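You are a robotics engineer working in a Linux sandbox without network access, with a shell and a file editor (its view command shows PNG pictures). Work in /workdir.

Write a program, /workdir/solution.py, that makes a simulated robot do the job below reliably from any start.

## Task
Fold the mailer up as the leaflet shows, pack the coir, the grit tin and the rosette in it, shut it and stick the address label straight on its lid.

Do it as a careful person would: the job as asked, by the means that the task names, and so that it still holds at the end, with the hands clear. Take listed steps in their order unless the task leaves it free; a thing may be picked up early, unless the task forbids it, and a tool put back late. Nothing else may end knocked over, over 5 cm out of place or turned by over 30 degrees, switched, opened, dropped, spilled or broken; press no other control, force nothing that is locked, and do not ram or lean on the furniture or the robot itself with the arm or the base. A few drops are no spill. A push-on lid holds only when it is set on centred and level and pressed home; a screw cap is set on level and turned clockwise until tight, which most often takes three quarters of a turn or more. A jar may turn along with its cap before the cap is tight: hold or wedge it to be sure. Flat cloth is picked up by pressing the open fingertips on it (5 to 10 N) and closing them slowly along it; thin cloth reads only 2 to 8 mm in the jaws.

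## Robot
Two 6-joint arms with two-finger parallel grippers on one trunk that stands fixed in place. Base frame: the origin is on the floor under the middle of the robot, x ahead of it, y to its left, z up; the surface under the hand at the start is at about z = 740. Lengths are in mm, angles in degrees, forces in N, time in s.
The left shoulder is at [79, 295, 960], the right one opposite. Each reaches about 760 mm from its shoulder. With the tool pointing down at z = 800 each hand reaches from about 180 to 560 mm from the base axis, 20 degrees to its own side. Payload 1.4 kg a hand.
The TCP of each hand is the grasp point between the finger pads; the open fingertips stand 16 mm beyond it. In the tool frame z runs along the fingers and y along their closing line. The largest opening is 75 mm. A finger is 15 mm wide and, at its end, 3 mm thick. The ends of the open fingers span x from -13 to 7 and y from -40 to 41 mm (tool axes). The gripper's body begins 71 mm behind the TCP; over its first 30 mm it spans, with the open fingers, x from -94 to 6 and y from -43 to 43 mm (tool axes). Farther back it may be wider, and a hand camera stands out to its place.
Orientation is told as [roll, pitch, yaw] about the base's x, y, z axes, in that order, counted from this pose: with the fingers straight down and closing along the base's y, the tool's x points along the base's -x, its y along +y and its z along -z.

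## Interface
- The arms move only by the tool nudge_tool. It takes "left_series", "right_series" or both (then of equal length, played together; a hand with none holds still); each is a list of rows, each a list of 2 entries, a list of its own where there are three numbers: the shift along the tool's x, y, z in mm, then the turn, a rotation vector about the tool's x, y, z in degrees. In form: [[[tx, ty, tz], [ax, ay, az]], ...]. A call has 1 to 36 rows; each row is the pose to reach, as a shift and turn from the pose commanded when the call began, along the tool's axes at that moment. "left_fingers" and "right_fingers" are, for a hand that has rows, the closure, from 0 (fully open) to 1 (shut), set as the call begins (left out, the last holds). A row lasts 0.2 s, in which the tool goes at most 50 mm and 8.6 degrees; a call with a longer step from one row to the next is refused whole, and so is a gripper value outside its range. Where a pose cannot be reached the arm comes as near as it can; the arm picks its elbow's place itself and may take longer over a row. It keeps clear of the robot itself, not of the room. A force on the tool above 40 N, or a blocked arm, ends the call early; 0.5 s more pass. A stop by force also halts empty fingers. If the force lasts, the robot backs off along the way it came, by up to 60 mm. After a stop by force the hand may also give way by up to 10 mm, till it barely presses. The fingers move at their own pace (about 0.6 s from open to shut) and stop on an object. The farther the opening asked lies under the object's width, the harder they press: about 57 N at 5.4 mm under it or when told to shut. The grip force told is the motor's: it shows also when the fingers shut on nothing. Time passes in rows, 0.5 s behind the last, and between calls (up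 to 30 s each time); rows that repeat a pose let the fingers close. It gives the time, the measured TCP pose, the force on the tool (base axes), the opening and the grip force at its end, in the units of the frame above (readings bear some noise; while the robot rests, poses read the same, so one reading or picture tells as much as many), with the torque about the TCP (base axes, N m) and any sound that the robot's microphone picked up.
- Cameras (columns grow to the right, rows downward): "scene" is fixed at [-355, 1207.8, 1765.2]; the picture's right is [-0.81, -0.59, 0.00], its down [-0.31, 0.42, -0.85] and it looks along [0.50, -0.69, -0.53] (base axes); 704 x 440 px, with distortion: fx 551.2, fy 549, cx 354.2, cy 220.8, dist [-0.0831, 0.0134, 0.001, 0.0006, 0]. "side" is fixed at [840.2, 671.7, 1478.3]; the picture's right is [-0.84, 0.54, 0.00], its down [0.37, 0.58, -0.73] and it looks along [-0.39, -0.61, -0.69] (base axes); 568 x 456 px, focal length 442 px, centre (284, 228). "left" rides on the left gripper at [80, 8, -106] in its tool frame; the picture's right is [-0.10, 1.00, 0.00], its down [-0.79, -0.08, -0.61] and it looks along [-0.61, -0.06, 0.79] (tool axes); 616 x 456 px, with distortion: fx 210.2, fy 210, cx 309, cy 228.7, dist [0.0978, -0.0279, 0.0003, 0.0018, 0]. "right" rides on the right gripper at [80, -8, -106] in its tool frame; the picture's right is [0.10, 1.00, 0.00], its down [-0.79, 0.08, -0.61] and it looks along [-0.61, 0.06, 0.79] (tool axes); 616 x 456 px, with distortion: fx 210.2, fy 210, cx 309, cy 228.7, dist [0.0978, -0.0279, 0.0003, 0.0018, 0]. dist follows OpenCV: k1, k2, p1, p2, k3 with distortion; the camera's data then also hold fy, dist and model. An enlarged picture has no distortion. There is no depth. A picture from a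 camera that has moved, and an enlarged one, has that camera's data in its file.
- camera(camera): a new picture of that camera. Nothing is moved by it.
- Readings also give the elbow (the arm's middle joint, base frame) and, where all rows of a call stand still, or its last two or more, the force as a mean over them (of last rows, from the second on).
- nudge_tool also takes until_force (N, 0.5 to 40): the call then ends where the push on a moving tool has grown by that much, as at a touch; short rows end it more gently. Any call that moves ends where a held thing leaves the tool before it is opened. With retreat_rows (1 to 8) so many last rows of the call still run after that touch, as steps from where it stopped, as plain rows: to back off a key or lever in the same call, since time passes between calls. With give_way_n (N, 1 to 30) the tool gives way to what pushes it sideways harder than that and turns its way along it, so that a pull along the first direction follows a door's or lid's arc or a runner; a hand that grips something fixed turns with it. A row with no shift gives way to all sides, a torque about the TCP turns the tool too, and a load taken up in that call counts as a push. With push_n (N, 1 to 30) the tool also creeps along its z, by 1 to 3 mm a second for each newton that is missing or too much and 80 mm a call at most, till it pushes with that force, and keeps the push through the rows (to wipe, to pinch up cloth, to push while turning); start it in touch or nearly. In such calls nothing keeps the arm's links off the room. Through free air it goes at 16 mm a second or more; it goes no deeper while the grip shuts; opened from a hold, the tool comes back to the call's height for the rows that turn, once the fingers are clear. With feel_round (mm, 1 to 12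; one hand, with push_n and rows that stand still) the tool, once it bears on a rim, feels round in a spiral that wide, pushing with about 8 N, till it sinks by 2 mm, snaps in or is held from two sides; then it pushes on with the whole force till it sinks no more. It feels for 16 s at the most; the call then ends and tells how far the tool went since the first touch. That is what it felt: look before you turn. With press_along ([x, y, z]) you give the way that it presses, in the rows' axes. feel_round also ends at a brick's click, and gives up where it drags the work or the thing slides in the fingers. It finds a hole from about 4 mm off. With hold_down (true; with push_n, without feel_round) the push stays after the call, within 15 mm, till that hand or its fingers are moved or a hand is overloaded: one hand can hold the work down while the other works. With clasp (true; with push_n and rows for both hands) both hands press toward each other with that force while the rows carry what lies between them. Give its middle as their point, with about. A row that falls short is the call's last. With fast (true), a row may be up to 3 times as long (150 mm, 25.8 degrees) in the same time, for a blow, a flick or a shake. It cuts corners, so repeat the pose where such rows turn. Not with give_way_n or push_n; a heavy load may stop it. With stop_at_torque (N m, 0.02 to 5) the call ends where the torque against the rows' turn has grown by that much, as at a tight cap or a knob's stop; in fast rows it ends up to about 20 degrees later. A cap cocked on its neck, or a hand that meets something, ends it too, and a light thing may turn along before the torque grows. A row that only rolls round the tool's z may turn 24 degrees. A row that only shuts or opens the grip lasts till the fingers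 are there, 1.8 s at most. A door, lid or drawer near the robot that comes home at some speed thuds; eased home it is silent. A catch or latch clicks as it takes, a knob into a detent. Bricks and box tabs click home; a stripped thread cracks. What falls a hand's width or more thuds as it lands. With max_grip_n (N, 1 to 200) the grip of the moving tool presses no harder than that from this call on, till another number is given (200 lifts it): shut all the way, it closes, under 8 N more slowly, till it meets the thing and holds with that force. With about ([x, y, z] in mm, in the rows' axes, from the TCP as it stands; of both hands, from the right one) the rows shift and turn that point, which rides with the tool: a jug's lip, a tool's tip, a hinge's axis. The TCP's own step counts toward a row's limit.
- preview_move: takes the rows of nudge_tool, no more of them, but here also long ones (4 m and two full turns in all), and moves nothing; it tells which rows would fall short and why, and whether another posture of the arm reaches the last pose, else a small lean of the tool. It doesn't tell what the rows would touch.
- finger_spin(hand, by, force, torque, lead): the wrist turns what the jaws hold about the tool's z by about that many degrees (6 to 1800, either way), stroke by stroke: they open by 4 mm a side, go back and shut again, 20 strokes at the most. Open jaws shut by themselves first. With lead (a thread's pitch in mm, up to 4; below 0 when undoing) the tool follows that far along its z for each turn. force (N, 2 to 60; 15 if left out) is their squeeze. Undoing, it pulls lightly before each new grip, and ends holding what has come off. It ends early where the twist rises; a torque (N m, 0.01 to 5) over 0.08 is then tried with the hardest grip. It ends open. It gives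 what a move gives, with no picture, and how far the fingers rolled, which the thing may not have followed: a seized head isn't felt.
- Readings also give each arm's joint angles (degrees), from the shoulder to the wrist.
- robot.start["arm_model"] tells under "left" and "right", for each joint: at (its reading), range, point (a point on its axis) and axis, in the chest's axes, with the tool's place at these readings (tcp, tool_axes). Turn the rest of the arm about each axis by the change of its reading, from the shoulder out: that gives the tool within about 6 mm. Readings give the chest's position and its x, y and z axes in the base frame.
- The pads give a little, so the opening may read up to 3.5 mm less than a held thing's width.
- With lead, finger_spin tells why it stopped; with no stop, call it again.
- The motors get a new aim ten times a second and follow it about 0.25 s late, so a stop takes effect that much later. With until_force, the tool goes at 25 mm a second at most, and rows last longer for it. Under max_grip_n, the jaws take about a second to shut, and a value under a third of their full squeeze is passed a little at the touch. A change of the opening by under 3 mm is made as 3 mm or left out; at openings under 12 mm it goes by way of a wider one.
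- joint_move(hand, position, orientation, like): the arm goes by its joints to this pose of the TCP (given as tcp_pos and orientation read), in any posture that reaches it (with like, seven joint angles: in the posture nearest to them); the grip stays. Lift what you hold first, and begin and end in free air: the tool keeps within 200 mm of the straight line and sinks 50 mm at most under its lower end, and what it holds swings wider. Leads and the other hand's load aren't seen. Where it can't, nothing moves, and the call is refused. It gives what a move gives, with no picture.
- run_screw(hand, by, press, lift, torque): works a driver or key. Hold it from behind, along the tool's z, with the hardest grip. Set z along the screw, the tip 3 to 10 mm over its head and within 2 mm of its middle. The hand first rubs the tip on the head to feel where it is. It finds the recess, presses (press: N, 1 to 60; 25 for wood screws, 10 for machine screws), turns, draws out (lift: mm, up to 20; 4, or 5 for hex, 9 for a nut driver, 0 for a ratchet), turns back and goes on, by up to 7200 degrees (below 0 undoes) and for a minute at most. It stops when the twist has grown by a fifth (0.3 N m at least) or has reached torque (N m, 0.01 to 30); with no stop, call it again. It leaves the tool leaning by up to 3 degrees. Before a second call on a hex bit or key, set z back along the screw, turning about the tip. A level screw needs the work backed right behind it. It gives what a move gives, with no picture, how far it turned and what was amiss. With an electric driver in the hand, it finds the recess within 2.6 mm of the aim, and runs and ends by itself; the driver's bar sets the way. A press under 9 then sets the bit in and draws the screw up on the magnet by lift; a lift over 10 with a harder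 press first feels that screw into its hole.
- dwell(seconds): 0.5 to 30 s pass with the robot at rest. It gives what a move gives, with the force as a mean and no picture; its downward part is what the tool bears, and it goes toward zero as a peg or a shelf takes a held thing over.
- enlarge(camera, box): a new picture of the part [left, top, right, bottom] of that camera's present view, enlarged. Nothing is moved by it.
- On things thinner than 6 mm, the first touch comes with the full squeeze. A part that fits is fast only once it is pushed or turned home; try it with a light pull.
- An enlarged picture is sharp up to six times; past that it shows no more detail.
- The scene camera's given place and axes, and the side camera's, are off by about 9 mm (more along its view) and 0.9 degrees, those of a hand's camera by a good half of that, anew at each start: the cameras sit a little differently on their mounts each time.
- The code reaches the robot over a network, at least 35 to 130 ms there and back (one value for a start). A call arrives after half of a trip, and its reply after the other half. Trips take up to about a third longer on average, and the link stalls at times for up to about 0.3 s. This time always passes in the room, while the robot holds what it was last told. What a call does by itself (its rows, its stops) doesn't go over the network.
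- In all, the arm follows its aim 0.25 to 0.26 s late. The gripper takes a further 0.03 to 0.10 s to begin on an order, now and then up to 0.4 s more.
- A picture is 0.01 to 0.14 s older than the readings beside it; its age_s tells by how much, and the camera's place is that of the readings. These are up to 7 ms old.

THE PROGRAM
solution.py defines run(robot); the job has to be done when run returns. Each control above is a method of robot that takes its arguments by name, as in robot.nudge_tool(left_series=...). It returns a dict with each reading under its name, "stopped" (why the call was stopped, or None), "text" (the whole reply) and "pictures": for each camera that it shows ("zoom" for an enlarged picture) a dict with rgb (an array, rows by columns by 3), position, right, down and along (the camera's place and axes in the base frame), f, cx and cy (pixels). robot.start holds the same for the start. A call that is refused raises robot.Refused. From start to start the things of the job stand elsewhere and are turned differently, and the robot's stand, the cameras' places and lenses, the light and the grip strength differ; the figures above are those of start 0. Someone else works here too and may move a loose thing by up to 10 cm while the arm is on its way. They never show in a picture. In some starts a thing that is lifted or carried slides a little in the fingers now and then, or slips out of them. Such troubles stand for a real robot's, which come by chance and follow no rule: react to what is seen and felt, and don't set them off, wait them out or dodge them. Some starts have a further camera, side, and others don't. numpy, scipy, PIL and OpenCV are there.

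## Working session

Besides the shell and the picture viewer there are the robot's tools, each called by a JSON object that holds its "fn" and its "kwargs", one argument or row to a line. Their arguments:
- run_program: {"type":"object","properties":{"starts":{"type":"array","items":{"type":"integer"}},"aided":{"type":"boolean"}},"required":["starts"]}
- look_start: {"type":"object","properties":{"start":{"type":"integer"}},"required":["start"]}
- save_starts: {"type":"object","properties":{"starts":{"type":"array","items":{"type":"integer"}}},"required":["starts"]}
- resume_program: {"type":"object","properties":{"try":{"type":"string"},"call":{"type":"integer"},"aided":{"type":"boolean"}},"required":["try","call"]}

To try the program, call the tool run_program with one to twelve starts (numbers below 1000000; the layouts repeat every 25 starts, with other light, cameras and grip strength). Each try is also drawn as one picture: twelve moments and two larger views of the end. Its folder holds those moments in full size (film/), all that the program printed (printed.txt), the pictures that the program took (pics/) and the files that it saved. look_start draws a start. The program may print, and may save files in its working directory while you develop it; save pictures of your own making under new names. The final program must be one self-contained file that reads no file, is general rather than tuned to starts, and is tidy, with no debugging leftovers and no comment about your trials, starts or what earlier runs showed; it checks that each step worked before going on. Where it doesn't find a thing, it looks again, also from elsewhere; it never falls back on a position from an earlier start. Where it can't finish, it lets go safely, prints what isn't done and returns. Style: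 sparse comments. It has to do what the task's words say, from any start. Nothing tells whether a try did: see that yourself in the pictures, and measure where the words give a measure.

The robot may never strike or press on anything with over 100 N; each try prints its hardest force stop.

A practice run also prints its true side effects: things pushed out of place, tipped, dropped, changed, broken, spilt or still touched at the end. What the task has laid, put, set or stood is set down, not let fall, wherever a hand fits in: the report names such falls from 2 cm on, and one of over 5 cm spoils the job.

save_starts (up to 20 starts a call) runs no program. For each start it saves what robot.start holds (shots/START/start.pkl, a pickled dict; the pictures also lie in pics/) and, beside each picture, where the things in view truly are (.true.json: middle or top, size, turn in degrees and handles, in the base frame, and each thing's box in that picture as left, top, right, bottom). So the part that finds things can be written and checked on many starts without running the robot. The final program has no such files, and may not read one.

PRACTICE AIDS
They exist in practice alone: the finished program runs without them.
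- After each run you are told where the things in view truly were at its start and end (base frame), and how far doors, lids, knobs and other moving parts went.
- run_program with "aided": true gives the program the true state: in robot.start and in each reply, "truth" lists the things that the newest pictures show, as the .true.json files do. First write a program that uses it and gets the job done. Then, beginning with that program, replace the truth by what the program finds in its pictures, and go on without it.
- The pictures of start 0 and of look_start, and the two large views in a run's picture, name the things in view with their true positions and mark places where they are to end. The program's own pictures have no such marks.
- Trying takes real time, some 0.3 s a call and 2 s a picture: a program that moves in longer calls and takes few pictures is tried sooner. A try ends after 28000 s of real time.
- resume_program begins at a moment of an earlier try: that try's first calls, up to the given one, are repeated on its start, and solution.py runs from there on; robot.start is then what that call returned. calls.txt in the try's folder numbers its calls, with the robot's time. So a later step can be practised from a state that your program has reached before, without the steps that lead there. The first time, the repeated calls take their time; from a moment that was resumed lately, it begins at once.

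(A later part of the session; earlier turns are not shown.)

```bash
cd /workdir && wc -l kin.py see.py bot.py eye.py job.py dev.py && cat -n job.py | sed -n 1,330p
```

```text
   55 kin.py
  253 see.py
  188 bot.py
  107 eye.py
  584 job.py
  141 dev.py
 1328 total
     1	from eye import *
     2	def clearance(B,M,points):
     3	    "How far the things around stay from points that are given in the axes of M."
     4	    P=points@M.R.T+M.o
     5	    d=np.array([abs((P-F.o)@F.R)-size for F,size in B.things])
     6	    return (norm(np.maximum(d,0),2)+np.minimum(d.max(2),0)).min(initial=25)
     7	def spot(B,x,poses,turn=20,yaw=0,spare=5,slack=0):
     8	    """The place near x and yaw where the mailer lies clear of the things around, and the hands reach their poses without meeting any.
     9	    Its present place will do if that is worse by no more than slack."""
    10	    now=B.place; card=(B.box.edges(now.o)[0]-now.o)@now.R; card=card[(card[:,2]<60)&(abs(card[:,1])>104)]
    11	    hands=np.concatenate([HAND@T.T+p-ROOM.o for _,(p,T) in poses(ROOM)]); hands=hands[(hands[:,2]<88)&(abs(hands[:,1])>120)]
    12	    def crowding(M):
    13	        free=clearance(B,M,card)
    14	        return -free+3*max(8-free,0)+.1*abs(M.o[1])+.7*abs(M.yaw-yaw)+.4*abs(M.o[0]-x)-slack*(M is now)
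    15	    places=[now]+[Frame(x+dx,y,a) for dx in (-45,-30,-15,0,15) if x+dx>=280 for y in range(-130,141,10) for a in range(-turn,turn+1,4)]; best=np.inf,None
    16	    for cost,M in sorted(zip(map(crowding,places),places),key=lambda c:c[0]):
    17	        if cost>=best[0]: break
    18	        cost+=2.5*max(0,12-clearance(B,M,hands))
    19	        if cost>=best[0]: continue
    20	        cost+=3*max(0,3-min(clearance(B,Frame(*(now.o+(M.o-now.o)*k)[:2],now.yaw+(M.yaw-now.yaw)*k),card) for k in (.3,.65)))
    21	        cost+=4*max(0,spare-min(B.margin(h,pose) for h,pose in poses(M)))
    22	        if cost<best[0]: best=cost,M
    23	    best[1].cost=best[0]
    24	    return best[1]
    25	def drag(B,T,a,b,z=0,out=0):
    26	    "Two fingertips press on the card and slide it to T."
    27	    def P(F,h,up,pitch=None):
    28	        A=rv((0,-(pitches[h] if pitch is None else pitch),0))@rv((-SG[h]*out,0,0))@DOWN
    29	        return F.o+F.axes(h)@(a,b,z+up)-A@TIP,A
    30	    pitches={h:max((0,10,20,30),key=lambda v:min(8,B.margin(h,P(B.place,h,90,v),P(T,h,70,v)))) for h in SG}
    31	    for _ in range(3):
    32	        B.travel({h:P(B.place,h,90) for h in SG},{L:0,R:0}); M=look(B,L)
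    33	        if norm(P(M,L,90)[0]-B.cmd[L][0])<25: break
    34	    B.go({h:P(M,h,14) for h in SG},rest=1)
    35	    for h in SG: B.feel(h)
    36	    goal={h:B.pose(h)[0]+P(T,h,0)[0]-P(M,h,0)[0] for h in SG}
    37	    for _ in range(3):
    38	        d={h:(goal[h]-B.pose(h)[0])*(1,1,0) for h in SG}; far=max(map(norm,d.values())); n=int(far/12)+1
    39	        if far<5: break
    40	        B.shift({h:[d[h]*min(1,i/n) for i in range(1,n+2)] for h in SG},push_n=6,along=-UP)
    41	    for h in SG: B.level(h)
    42	    B.shift({h:[UP*z for z in (4,15,40,70)] for h in SG}); B.sync(L,R); B.expect(T)
    43	    B.travel({h:lookout(T,h) for h in SG}); look(B,L,15)
    44	def holding(B,h): return 1<B.width(h)<14
    45	def off(M,T): return norm(M.o-T.o)+3*abs(M.yaw-T.yaw)
    46	def pry_pose(M,h,z,roll=0):
    47	    return turned(M(h,(206,162,z),lean(-15.6,5.7),pad=(0,37.5,0)),M.o+M.axes(h)@(206,95,0),M.R[:,0]*SG[h]*roll)
    48	def pry(B,h):
    49	    "One fingertip pins the lid, the other bears on the wing's edge, and the hand rolls the wing up."
    50	    P=lambda M,z: pry_pose(M,h,z)
    51	    M=approach(B,h,lambda M:P(M,80),75); B.go({h:P(M,22)},rest=1); B.settle(h); B.go({h:P(M,10)}); B.feel(h)
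    52	    inward=-M.axes(h)[:,1]; axis=np.cross(UP,inward); half=vec(0,37.5*np.sign(B.cmd[h][1][:,1]@inward),0); p=B.pose(h)[0]
    53	    B.shift({h:[inward*min(24,5*i) for i in range(1,8)]},push_n=3,along=-UP)
    54	    B.shift({h:[-inward*(18-(B.pose(h)[0]-p)@inward)]*2},push_n=3,along=-UP)
    55	    press=dict(push_n=21,along=-UP); B.shift({h:[0*UP]*5},**press)
    56	    for _ in range(12):
    57	        if vec(*B.last[h+'_moment'])@axis<-.0075*B.force(h)[2]: break
    58	        B.turn(h,axis,1.2,TIP-half,**press)
    59	    B.jaws(h,0,6,max_grip_n=9,**press)
    60	    held=B.width(h)>62
    61	    if held: B.turn(h,axis,36,TIP+half,**press)
    62	    B.jaws(h,75,max_grip_n=200); B.sync(h); B.shift({h:[(UP-inward*.4)*z for z in (4,8,12,25,40)]}); B.sync(h)
    63	    return held
    64	def wing_pose(M,h,wall,lid,wing,skew=0,r=69,out=0,z=0):
    65	    "The hand on its wing. wall and lid are counted from the table, and skew turns the hand in the wing's plane."
    66	    run=vec(cd(lid),0,sd(lid)); across=vec(0,cd(wing),0)+vec(-sd(lid),0,cd(lid))*sd(wing)
    67	    return M(h,vec(64+69*cd(wall),93+out,1.5+69*sd(wall)+z)+r*run+56*across,across*cd(skew)+run*sd(skew),-run,vec(-3,0,-2))
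    68	def pinch_wing(B,h):
    69	    "Slides a finger under the wing that has been pried up, and closes on it."
    70	    M=approach(B,h,lambda M:wing_pose(M,h,0,0,35,out=45,z=75),46,**{h+'_wing':8}); inward=-M.axes(h)[:,1]
    71	    P=lambda out,z=0: wing_pose(M,h,0,0,35,out=out,z=z); lacking=lambda: (P(0)[0]-B.pose(h)[0])@inward
    72	    B.go({h:[P(32,30),P(32,8)]},{h:46},rest=1); B.settle(h); B.feel(h,4)
    73	    for _ in range(3):
    74	        B.sync(h); B.go({h:lifted(B.cmd[h],3.5)},rest=1); B.settle(h); B.shift({h:[inward*lacking()*min(1,i/5) for i in range(1,7)]})
    75	        if lacking()<6: break
    76	    B.jaws(h,0,4); B.cmd[h]=P(0)[0]+B.cmd[h][0]-B.pose(h)[0],B.cmd[h][1]
    77	def pin_pose(M,h,z): return M(h,(-32,35,z),lean(-18,10),0)
    78	def wing_spot(B,h,slack=0):
    79	    grips=[(0,0,35,0,69,32,8),(0,0,35,0,69,45,75),(12,12,33),(25,25,30),(45,45,26,3),(70,70,20,10),(46,46,18,16)]
    80	    return spot(B,310,lambda M:[(h,pry_pose(M,h,12,44)),(OTHER[h],pin_pose(M,OTHER[h],0))]+[(h,wing_pose(M,h,*v)) for v in grips],slack=slack)
    81	def crease_spot(B,h):
    82	    o=OTHER[h]; grips=[(46,46,18,16),(144,144,-10,32,69,0,-10),(160,138,-10,32,66,0,-4),(158,102,4,26,66),(100,80,6,26,66,0,14)]
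    83	    return spot(B,405,lambda M:[(h,wing_pose(M,h,*v)) for v in grips]+[(o,crease_pose(M,o,22,50,56))],yaw=4*SG[h])
    84	def crease_pose(M,h,a,b,z,ahead=7): return M(h,(a,b,z),lean(ahead,5),0)
    85	def grip_wing(B,h):
    86	    "Takes the wing where it stands in the air, unless the hand has it."
    87	    for _ in range(3):
    88	        if holding(B,h): return
    89	        B.jaws(h,44); B.go({h:drawn(B.cmd[h],45)}); M=review(B,h,shift=15,back=20,lid=15,**{h+'_wing':10}); wall=B.box.A['back']; lid=wall+B.box.A['lid']
    90	        pose=wing_pose(M,h,wall,lid,B.box.A[h+' wing'],np.interp(lid,(25,46,90),(3,16,26)),66)
    91	        B.travel({h:drawn(pose,50)},{h:44}); B.go({h:pose},step=15,rest=1); B.settle(h); B.jaws(h,0)
    92	    need(holding(B,h),'the wing cannot be held')
    93	def take_wing(B):
    94	    "Gets a wing between one hand's fingers."
    95	    B.first=h=B.first or min(SG,key=lambda h:wing_spot(B,h).cost+crease_spot(B,h).cost)
    96	    if B.box.A['back']>14: return grip_wing(B,h)
    97	    for _ in range(6):
    98	        for _ in range(4):
    99	            T=wing_spot(B,h,8)
   100	            if off(B.place,T)<10: break
   101	            drag(B,T,10,135)
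   102	        if not pry(B,h): continue
   103	        B.expect(**{h+'_wing':12}); pinch_wing(B,h)
   104	        if holding(B,h): return
   105	        B.jaws(h,46); B.go({h:lifted(drawn(B.cmd[h],40),60)}); review(B,h,**{h+'_wing':8})
   106	    raise Failed('the blank could not be lifted')
   107	def raise_back(B):
   108	    "Swings the back wall up by the wing while the other hand pins the base."
   109	    h=B.first; o=OTHER[h]; M=B.place; wall=B.box.A['back']
   110	    G=lambda angle,wing,skew=0,**k: wing_pose(M,h,angle,angle,wing,skew,**k)
   111	    H=lambda z: pin_pose(M,o,z)
   112	    B.travel({o:H(70)},{o:0})
   113	    if wall<35:
   114	        B.go({o:H(14)},rest=1); B.hold(o,22)
   115	        B.go({h:[G(*v) for v in [(12,33),(25,30),(45,26,3),(70,20,10),(90,15,22),(70,16,20),(46,18,16)] if v[0]>wall]},step=12,rest=1); B.unhold(o,30*UP)
   116	    wall=np.clip(wall,46,70); B.expect(back=wall-8); need(holding(B,h),'the wing slipped out')
   117	    M=crease_spot(B,h); B.go({h:G(wall,18,16),o:H(40)},step=15); B.go({o:H(14)},rest=1); B.hold(o,22)
   118	    B.go({h:[G(70,16,22),G(90,10,30),G(104,0,32),G(106,0,32,z=-10)]},step=12,rest=1); B.unhold(o,M.axes(o)@(-12,10,25))
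   119	    B.go({o:[M(o,(-55,120,60),lean(-20,10),0),M(o,(-45,210,130),lean(-14,8),0)]})
   120	    B.go({h:[G(125,-5,32,z=-10),G(144,-10,32,z=-10)],o:M(o,(40,220,130),lean(-3,5),0)},step=16,rest=1)
   121	    B.expect(M,back=60,lid=0,**{h+'_wing':0}); need(holding(B,h),'the wing slipped out')
   122	def crease_back(B):
   123	    "Presses the back wall nearly flat, so that it springs back to upright."
   124	    h=B.first; o=OTHER[h]; B.expect(back=137,lid=8,**{h+'_wing':-5}); M=look(B,o,12,free=False,back=10,lid=12,**{h+'_wing':8})
   125	    out=(B.cmd[h][0]-wing_pose(M,h,144,144,-10,32)[0])@M.axes(h)[:,1]; B.expect(back=75,lid=0)
   126	    print('out',out)  #D
   127	    G=lambda wall,lid,wing=-10,force=0,z=0,skew=32: lead(h,wing_pose(M,h,wall,lid,wing,skew,66,out,z),force*M.R@(sd(lid),0,-cd(lid)))
   128	    P=lambda *v: crease_pose(M,o,*v)
   129	    B.go({o:[P(22,50,110,0),P(22,50,56)]},rest=1)
   130	    for wall,force in ((142,3),(156,7),(167,6),(173,6),(178,5)):
   131	        B.go({h:G(min(wall,160),138,z=-4),o:lead(o,P(64+57*cd(wall),50,2+60*sd(wall)),M.R@(-force,0,-2*force),TIP)},step=5,rest=1)
   132	    B.go({h:[G(158,120,-3,3),G(158,102,4,4,skew=26)]},step=8,rest=1)
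   133	    B.go({h:[G(155,124,-2,skew=26),G(138,122,0,skew=26)],o:[B.cmd[o],P(20,50,60)]},step=12); B.go({o:[P(40,70,110,0),P(90,230,130,0)]})
   134	    B.go({h:[G(120,100,4,0,8,26),G(100,80,6,0,14,26)]},step=12,rest=1); B.expect(M,back=85,lid=-22,left_back_ear=-38,right_back_ear=-38,**{h+'_wing':2})
   135	def wall_pose(M,h,angle,wall=None,depth=34,width=0):
   136	    "The hand at an angle to the base, with the front wall's edge on the lower finger."
   137	    wall=angle if wall is None else wall; up=vec(-cd(angle),0,sd(angle))
   138	    return M(h,vec(-64-69.5*cd(wall),52,1.5+69.5*sd(wall))-depth*up+width/2*vec(sd(angle),0,cd(angle)),up*cd(24)+(0,sd(24),0),0)
   139	def reared(M,angle):
   140	    "The box tipped backward about the foot of its back wall."
   141	    F=M.moved(); F.o,F.R=turned((M.o,M.R),M.o+64*M.R[:,0],M.R[:,1]*angle)
   142	    return F
   143	def rear_pose(M,h,angle,z=10): return wing_pose(M,h,80-angle,56-angle,5,26,66,z=z)
   144	def front_poses(M,h):
   145	    o=OTHER[h]; F=reared(M.moved(-10),12)
   146	    return [(h,rear_pose(M,h,17)),(h,drawn(rear_pose(M,h,17),42)),(o,wall_pose(F,o,52,0,0,56)),(o,wall_pose(F,o,52)),(o,wall_pose(M.moved(10),o,91))]
   147	def front_edge(B,h):
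   148	    "How high the front wall's edge stands over the table."
   149	    wall=B.box.A['front']
   150	    return (B.box.o+B.box.R@(-64-69.5*cd(wall),52*SG[h],69.5*sd(wall)))[2]-TABLE
   151	def take_front(B,h):
   152	    "Gets a finger under the front wall's edge and closes on it."
   153	    F=B.place; F.o,F.R=B.box.o,B.box.R; pitch=np.degrees(np.arcsin(-F.R[2,0])); angle=max(50,62-pitch); wall=min(angle,B.box.A['front'])
   154	    P=lambda *v: wall_pose(F,h,angle,*v); depth=min(34,(front_edge(B,h)-12)/sd(angle+pitch))
   155	    B.travel({h:lifted(P(wall,0,56),40)},{h:75}); B.settle(h); B.go({h:[P(wall,0,56),P(wall,depth,58)]},step=12,rest=1)
   156	    for k,width in ((.25,45),(.55,24),(1,0)): B.insist({h:P(wall+(angle-wall)*k,34,width)},{h:width},rest=2)
   157	    if not holding(B,h): B.jaws(h,75); B.leave(h,drawn(B.cmd[h],70))
   158	    return holding(B,h)
   159	def tip_back(B,h):
   160	    "The box is tipped backward by the wing, so that the other hand can take the front wall."
   161	    o=OTHER[h]; grip_wing(B,h); was=B.place; M=spot(B,380,lambda M:front_poses(M,h),32,12*SG[h]); half=Frame(*(was.o+M.o)[:2]/2,(was.yaw+M.yaw)/2); z=18
   162	    print(M.o,M.yaw,M.cost)  #D
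   163	    B.go({h:[rear_pose(half,h,-20,14),rear_pose(M,h,-10,14),rear_pose(M,h,5,14),rear_pose(M,h,17,z)]},step=12,rest=1)
   164	    F=reared(M.moved(12),10); B.box=Mailer(F.o,F.R,B.box.A); B.expect(back=76,lid=-28)
   165	    for attempt in range(4):
   166	        need(holding(B,h),'the wing slipped out')
   167	        B.travel({o:lifted(lookout(B.place,o),25)},{o:75}); look(B,o,18,5,front=2+4*attempt,back=6,lid=8,**{h+'_wing':7})
   168	        print('edge',front_edge(B,o))  #D
   169	        if front_edge(B,o)<36 and z<70: z+=min(36,52-front_edge(B,o)); B.go({h:rear_pose(M,h,17,z)},step=12,rest=1); B.box.o[2]+=12
   170	        elif take_front(B,o): break
   171	    B.jaws(h,36); B.go({h:drawn(B.cmd[h],42)},step=15); B.expect(B.place,back=86,lid=-23,**{h+'_wing':0})
   172	def raise_front(B):
   173	    "Stands the front wall up, and keeps hold of it."
   174	    h=B.first; o=OTHER[h]
   175	    if B.box.A['front']<15: tip_back(B,h)
   176	    else: take_front(B,o)
   177	    need(holding(B,o),'the front wall was missed'); M=B.place
   178	    B.go({o:[lifted(wall_pose(M,o,76),12),wall_pose(M,o,91)]},step=10,turn=4,rest=1); B.expect(front=40); need(holding(B,o),'the front wall slipped out')
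   179	    B.expect(front=85); review(B,h,0,shift=15,front=7,back=6,lid=6,**{h+'_wing':8})
   180	def tow(B,h,T):
   181	    "Slides the box, held by a wall, to T."
   182	    B.go({h:carried(B.cmd[h],B.place,T)},step=15,turn=4,rest=2); B.expect(T)
   183	# For each angle of an ear: how far out and how high it is pushed, and the hand's heading and leans.
   184	BACK_EAR=vec((-46,50,26,268,5,48),(0,47,24,272,12,47),(30,45,25,268,0,48),(50,42,31,264,-28,49),(70,39,35,238,-37,28),(90,36,36,197,-34,22),(170,44,36,198,-37,20))
   185	FRONT_EAR=vec((0,42,36,208,-8,8),(90,42,36,208,-12,15),(170,44,36,208,0,21))
   186	def ear_pose(M,h,end,wall,angle,gap=4,force=0,beyond=0,up=0):
   187	    "end is -1 for a front ear and 1 for a back ear."
   188	    angles,*table=(BACK_EAR if end>0 else FRONT_EAR).T; r,z,cam,ahead,out=(np.interp(angle,angles,v) for v in table); r+=beyond
   189	    n=vec(-end*cd(angle),-sd(angle),0); p=vec(end*(64+z*cd(wall)/sd(wall)-r*sd(angle)),100+r*cd(angle),z+up)-n*gap
   190	    return lead(h,M(h,p,lean(ahead,out),cam,vec(4,0,16)),M.axes(h)@n*force)
   191	def ear_poses(M,h):
   192	    return [(h,ear_pose(M,h,end,88,*v)) for end,*v in ((1,-46,28,0,42),(1,-20),(1,0),(1,30),(1,50),(1,80),(1,176),(-1,0,24),(-1,176))]
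   193	def fold_ear(B,h,end,again):
   194	    "Bends an ear far enough in to stay in; each further try takes it nearer its crease."
   195	    wall='back' if end>0 else 'front'; ear=h+' '+wall+' ear'; start=-46 if end>0 and B.box.A[ear]<20 else 0; M=B.place
   196	    P=lambda *v,**k: ear_pose(M,h,end,B.box.A[wall],*v,**k)
   197	    behind=[M(h,(45,205,112),lean(-14,32),245),P(start,28,beyond=45,up=25),P(start,28,beyond=42),P(start,28,beyond=4)] if end>0 else [P(0,24,beyond=10,up=75),P(0,24,beyond=8)]
   198	    B.travel({h:behind[0]},{h:0}); B.go({h:behind[1:]},rest=1)
   199	    B.go({h:[P(a,4,2,-5*again,-4*again) for a in (start,start/2,0,30,50,70,90,120,140,160)]+[P(176,4,5)]},step=8,rest=2)
   200	    B.go({h:[P(140),P(110),P(100,up=25),P(100,up=70)]},step=15,rest=1)
   201	    B.expect(**{ear:85}); look(B,h,12,front=4,back=3,lid=3,**{h+'_front_ear':35 if end<0 else 2,h+'_back_ear':45 if end>0 else 5})
   202	def fold_ears(B,h):
   203	    for end,ear in ((1,' back ear'),(-1,' front ear')):
   204	        for again in range(3):
   205	            if B.box.A[h+ear]>=80: break
   206	            if end<0 and h==B.first and (again or B.box.A['front']>89.5): set_front(B,h,85.5,2.6)
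   207	            fold_ear(B,h,end,again)
   208	        need(B.box.A[h+ear]>=62,'the '+h+ear+' does not stay in')
   209	    B.travel({h:B.place(h,(-40,140,150),lean(-15,15),-130)})
   210	def set_front(B,h,angle,within):
   211	    "Turns the front wall with the other hand, which holds it. Past upright, its ears would jam on the table."
   212	    o=OTHER[h]
   213	    for _ in range(6):
   214	        M=review(B,h,front=6,back=5,lid=4,**{h+'_front_ear':6,h+'_back_ear':6}); more=angle-B.box.A['front']
   215	        if abs(more)<within: return M
   216	        B.go({o:turned(B.cmd[o],M.o-64*M.R[:,0],M.R[:,1]*more)},rest=2); B.expect(front=angle)
   217	    need(abs(more)<4,'the front wall does not stand upright')
   218	def stand_back(B,h):
   219	    "Pushes the back wall upright by the wing."
   220	    for _ in range(3):
   221	        if B.box.A['back']>86: return
   222	        M=B.place; lid=B.box.A['back']+B.box.A['lid']; P=lambda a,b: M(h,(64+a+66*cd(lid),b,70+66*sd(lid)),slant(40,0),(0,0,-1))
   223	        B.travel({h:P(40,200)}); B.go({h:[P(45,125),P(-45,125),P(10,125),P(10,200)]},step=12); B.expect(back=89,lid=B.box.A['lid']+8); review(B,h,back=5,lid=6)
   224	def side_pose(M,h,b,z,out=0,w=0,force=(0,0),finger=-1,ahead=-29,a=-12):
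   225	    "finger is -1 for the inner finger and 1 for the outer one."
   226	    up=unit(vec(np.tan(np.radians(ahead)),sd(out),cd(out)))
   227	    return lead(h,M(h,(a,b,z),up,pad=vec(0,finger*cd(out),-finger*sd(out))*(w/2+1e-3)),M.axes(h)@vec(0,*force),TIP)
   228	def ears_grip(M,h,b,z,a=2): return side_pose(M,h,b,z,ahead=-34,a=a)
   229	def hold_ears(B,h):
   230	    "Pinches both ears where they meet, which keeps the front and back walls up."
   231	    S=lambda M,*v: ears_grip(M,h,*v)
   232	    M=approach(B,h,lambda M:S(M,130,110,-12),46,**{h+'_front_ear':5,h+'_back_ear':5})
   233	    B.go({h:[S(M,106,90,-8),S(M,106,40),S(M,106,13)]},rest=1); B.settle(h)
   234	    B.go({h:S(M,100,13)},{h:20},rest=1); B.settle(h); B.jaws(h,0)
   235	    need(B.width(h)>1,'the ears were missed'); B.expect(**{h+'_front_ear':90,h+'_back_ear':90})
   236	def let_go(B,h,width,out=0):
   237	    B.jaws(h,width); B.sync(h); p,T=B.cmd[h]; B.leave(h,(p+B.place.axes(h)@(0,out,105),T))
   238	def raise_side(B,h,tilt=19):
   239	    "The other hand tips the box, so that a finger gets under the side flap and stands it up."
   240	    o=OTHER[h]; flat=B.cmd[o]; M=approach(B,h,lambda M:side_pose(M,h,235,165,30),0,tilt=2); S=lambda *a,**k: side_pose(M,h,*a,**k)
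   241	    def tipped(angle): return turned(flat,flat[0]+flat[1]@TIP,M.R@(SG[h]*angle,0,0))
   242	    def P(angle,outer,out,r=60,gap=3,force=3):
   243	        a=angle+outer; hinge=vec(-100+203*cd(angle),203*sd(angle))
   244	        return S(*hinge+r*vec(cd(a),sd(a))+gap*vec(sd(a),-cd(a)),out,force=force*vec(-sd(a),cd(a)))
   245	    B.go({h:S(262,180,35),o:tipped(tilt)},turn=3,rest=1)
   246	    B.go({h:[S(270,135,50),S(260,82,58)]},rest=1); B.go({h:P(tilt,0,62,60,10,0)},step=12,rest=1)
   247	    for v in [(tilt,20,56),(tilt*.6,40,52),(0,62,48),(0,88,45)]:
   248	        B.go({h:P(*v),o:tipped(v[0])},step=8,turn=3,rest=1)
   249	    B.go({h:S(110,105,42,0,(-3,0))},step=8,rest=1)
   250	def roll(B,h):
   251	    "Rolls the inner wall over the ears and squeezes it down."
   252	    S=lambda *a: side_pose(B.place,h,*a); A=B.box.A; creased=A[h+' outer']>25 and A[h+' top']+A[h+' inner']>70
   253	    if A[h+' outer']<=25:
   254	        raise_side(B,h); B.go({h:S(104,110,42,75,(-3,0))},{h:75},step=8,rest=1); B.go({h:S(72,102,45,75,(-3,-2))},step=8)
   255	    else:
   256	        approach(B,h,lambda M:side_pose(M,h,190,110,45,75,finger=1),75,tilt=2)
   257	        B.go({h:[S(b,z,45,75,(force,0),1) for b,z,force in ((175,32,0),(128,42,-3),(105,50,-5))]},step=10,rest=1)
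   258	    if not creased: B.go({h:S(54,72,45,75,(0,-4))},step=8,rest=1)
   259	    first=[(56,25,48,-5),(56,8,42,-4),(50,5,28,-2)] if creased else [(60,34,22,0),(52,18,17,0)]
   260	    for w,out,z,force in first+[(46,0,15,0),(32,0,20,0),(18,0,28,0)]:
   261	        B.insist({h:S(106,z,out,w,(force,0),1)},{h:w},rest=2)
   262	def seat_pose(M,h,z,b=100): return side_pose(M,h,b,z,ahead=-43,a=32)
   263	def stroke(B,h,force):
   264	    "Squeezes the double wall shut and slides the fingers down it; gives how thick it was."
   265	    S=lambda z: side_pose(B.place,h,100,z,ahead=-27,a=-8)
   266	    B.go({h:S(37)},step=12,rest=1); B.settle(h,tries=1); B.jaws(h,0,6,max_grip_n=force); B.insist({h:S(8)},step=4,rest=1); width=B.width(h)
   267	    B.sync(h); B.jaws(h,max(18,width+3),max_grip_n=200)
   268	    return width
   269	def palm(B,h,force,clicks):
   270	    "Holds the double wall shut and presses on it with the palm."
   271	    B.go({h:seat_pose(B.place,h,25)},step=12,rest=1); B.settle(h); B.jaws(h,0,6,max_grip_n=force)
   272	    if B.width(h)<14:
   273	        B.go({h:seat_pose(B.place,h,13)},step=4,rest=1)
   274	        for _ in range(2):
   275	            if B.clicks<clicks: B.shift({h:[0*UP]*6},push_n=26,along=-UP)
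   276	    B.jaws(h,max(18,B.width(h)+3),max_grip_n=200); B.sync(h)
   277	def seat(B,h,clicks):
   278	    "Works the double wall till its tabs are heard to click into their slots; gives how thick it was."
   279	    for firm,light in ((16,6),(10,9),(20,5),(7,12),(14,6),(18,9),(10,5)):
   280	        width=stroke(B,h,firm)
   281	        if B.clicks<clicks and 6<width<13: palm(B,h,light,clicks)
   282	        if B.clicks>=clicks or not 6<width<26: break
   283	    B.jaws(h,max(30,width+12)); B.leave(h,[lifted(B.cmd[h],35),side_pose(B.place,h,100,100)])
   284	    return width
   285	def side_grip(M,h,z): return side_pose(M,h,100,z,ahead=-30,a=0)
   286	def hold_side(B,h):
   287	    S=lambda M,z: side_grip(M,h,z)
   288	    M=approach(B,h,lambda M:S(M,105),36,shift=5); B.go({h:S(M,85)},rest=1); B.settle(h); B.go({h:S(M,30)},rest=1); B.settle(h); B.jaws(h,0)
   289	    need(B.width(h)>5,'the side wall was missed')
   290	def side_poses(M,h): return [(h,side_pose(M,h,*v)) for v in ((235,165,30),(262,80,58),(160,57,62),(54,72,45,75),(100,92))]+[(h,seat_pose(M,h,14))]
   291	def anchor(B,h,T):
   292	    "Tows the box to T and presses it on the table there."
   293	    for _ in range(3):
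   294	        if h in B.pressed: B.unhold(h,0*UP); B.feel(h,4)
   295	        tow(B,h,T); B.hold(h,18)
   296	        if off(review(B,OTHER[h],shift=12,front=4,back=4,lid=4),T)<22: return
   297	def first_ears(B):
   298	    h=B.first; o=OTHER[h]; grips=lambda M:[ears_grip(M,h,*v) for v in ((100,13),(106,40),(106,90,-8))]
   299	    T=spot(B,385,lambda M:ear_poses(M,h)+[(h,pose) for pose in grips(M.moved(-12))]+[(o,wall_pose(M,o,85))])
   300	    anchor(B,o,T); set_front(B,h,85.5,2.6); fold_ears(B,h)
   301	    if B.margin(h,*grips(B.place))<2: anchor(B,o,T)
   302	    set_front(B,h,88,1.7); stand_back(B,h); hold_ears(B,h); B.unhold(o,0*UP); let_go(B,o,30,35)
   303	def second_ears(B):
   304	    h=B.first; o=OTHER[h]; review(B,o,0,front=12,back=8); need(min(B.box.A['front'],B.box.A['back'])>78,'the ears do not hold the walls up')
   305	    tow(B,h,spot(B,385,lambda M:ear_poses(M,o)+side_poses(M,o)+[(h,ears_grip(M,h,100,13))])); review(B,o); fold_ears(B,o)
   306	def lock_side(B,h):
   307	    clicks=B.clicks+2
   308	    for _ in range(3):
   309	        roll(B,h)
   310	        if B.sabotage(h): B.jaws(h,30); B.leave(h,[lifted(B.cmd[h],35),side_pose(B.place,h,100,100)]); B.expect(**{h+'_outer':52,h+'_top':55,h+'_inner':57}); review(B,h,tilt=2,**{h+'_outer':16,h+'_top':6,h+'_inner':12}); continue  #D
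   311	        width=seat(B,h,clicks)
   312	        if B.clicks>=clicks: return B.expect(B.place,**{h+'_outer':90,h+'_top':88,h+'_inner':92})
   313	        outer,top,inner=(52,55,57) if width>6 else (0,5,20)
   314	        B.expect(**{h+'_outer':outer,h+'_top':top,h+'_inner':inner}); review(B,h,tilt=2,**{h+'_outer':16,h+'_top':6,h+'_inner':12})
   315	    raise Failed('the '+h+' wall does not lock')
   316	def first_side(B): lock_side(B,OTHER[B.first])
   317	PACKING=Frame(404,10,0)
   318	def second_side(B):
   319	    h=B.first; o=OTHER[h]; hold_side(B,o)
   320	    if holding(B,h): let_go(B,h,40); B.expect(**{h+'_front_ear':84,h+'_back_ear':80})
   321	    review(B,h,0,**{h+'_front_ear':8,h+'_back_ear':8})
   322	    tow(B,o,spot(B,385,lambda M:side_poses(M,h)+[(o,side_grip(M,o,30))])); lock_side(B,h)
   323	def to_packing(B):
   324	    h=B.first; o=OTHER[h]; B.travel({h:lookout(B.place,h)})
   325	    if not holding(B,o): hold_side(B,o)
   326	    B.travel({h:lookout(PACKING,h)}); tow(B,o,PACKING); let_go(B,o,40); review(B,o)
   327	# For each of the goods: its widths, where along the box it lands and where it is slid to, and the hand's lean.
   328	GOODS={'coir':((44,64),-54,-54,20),'grit tin':((51,),16,6,14),'rosette':((43,),64,60,8)}
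   329	def grasp(place,side,tilt):
   330	    "A hand that closes across side and leans toward it, with its pads about place."
```

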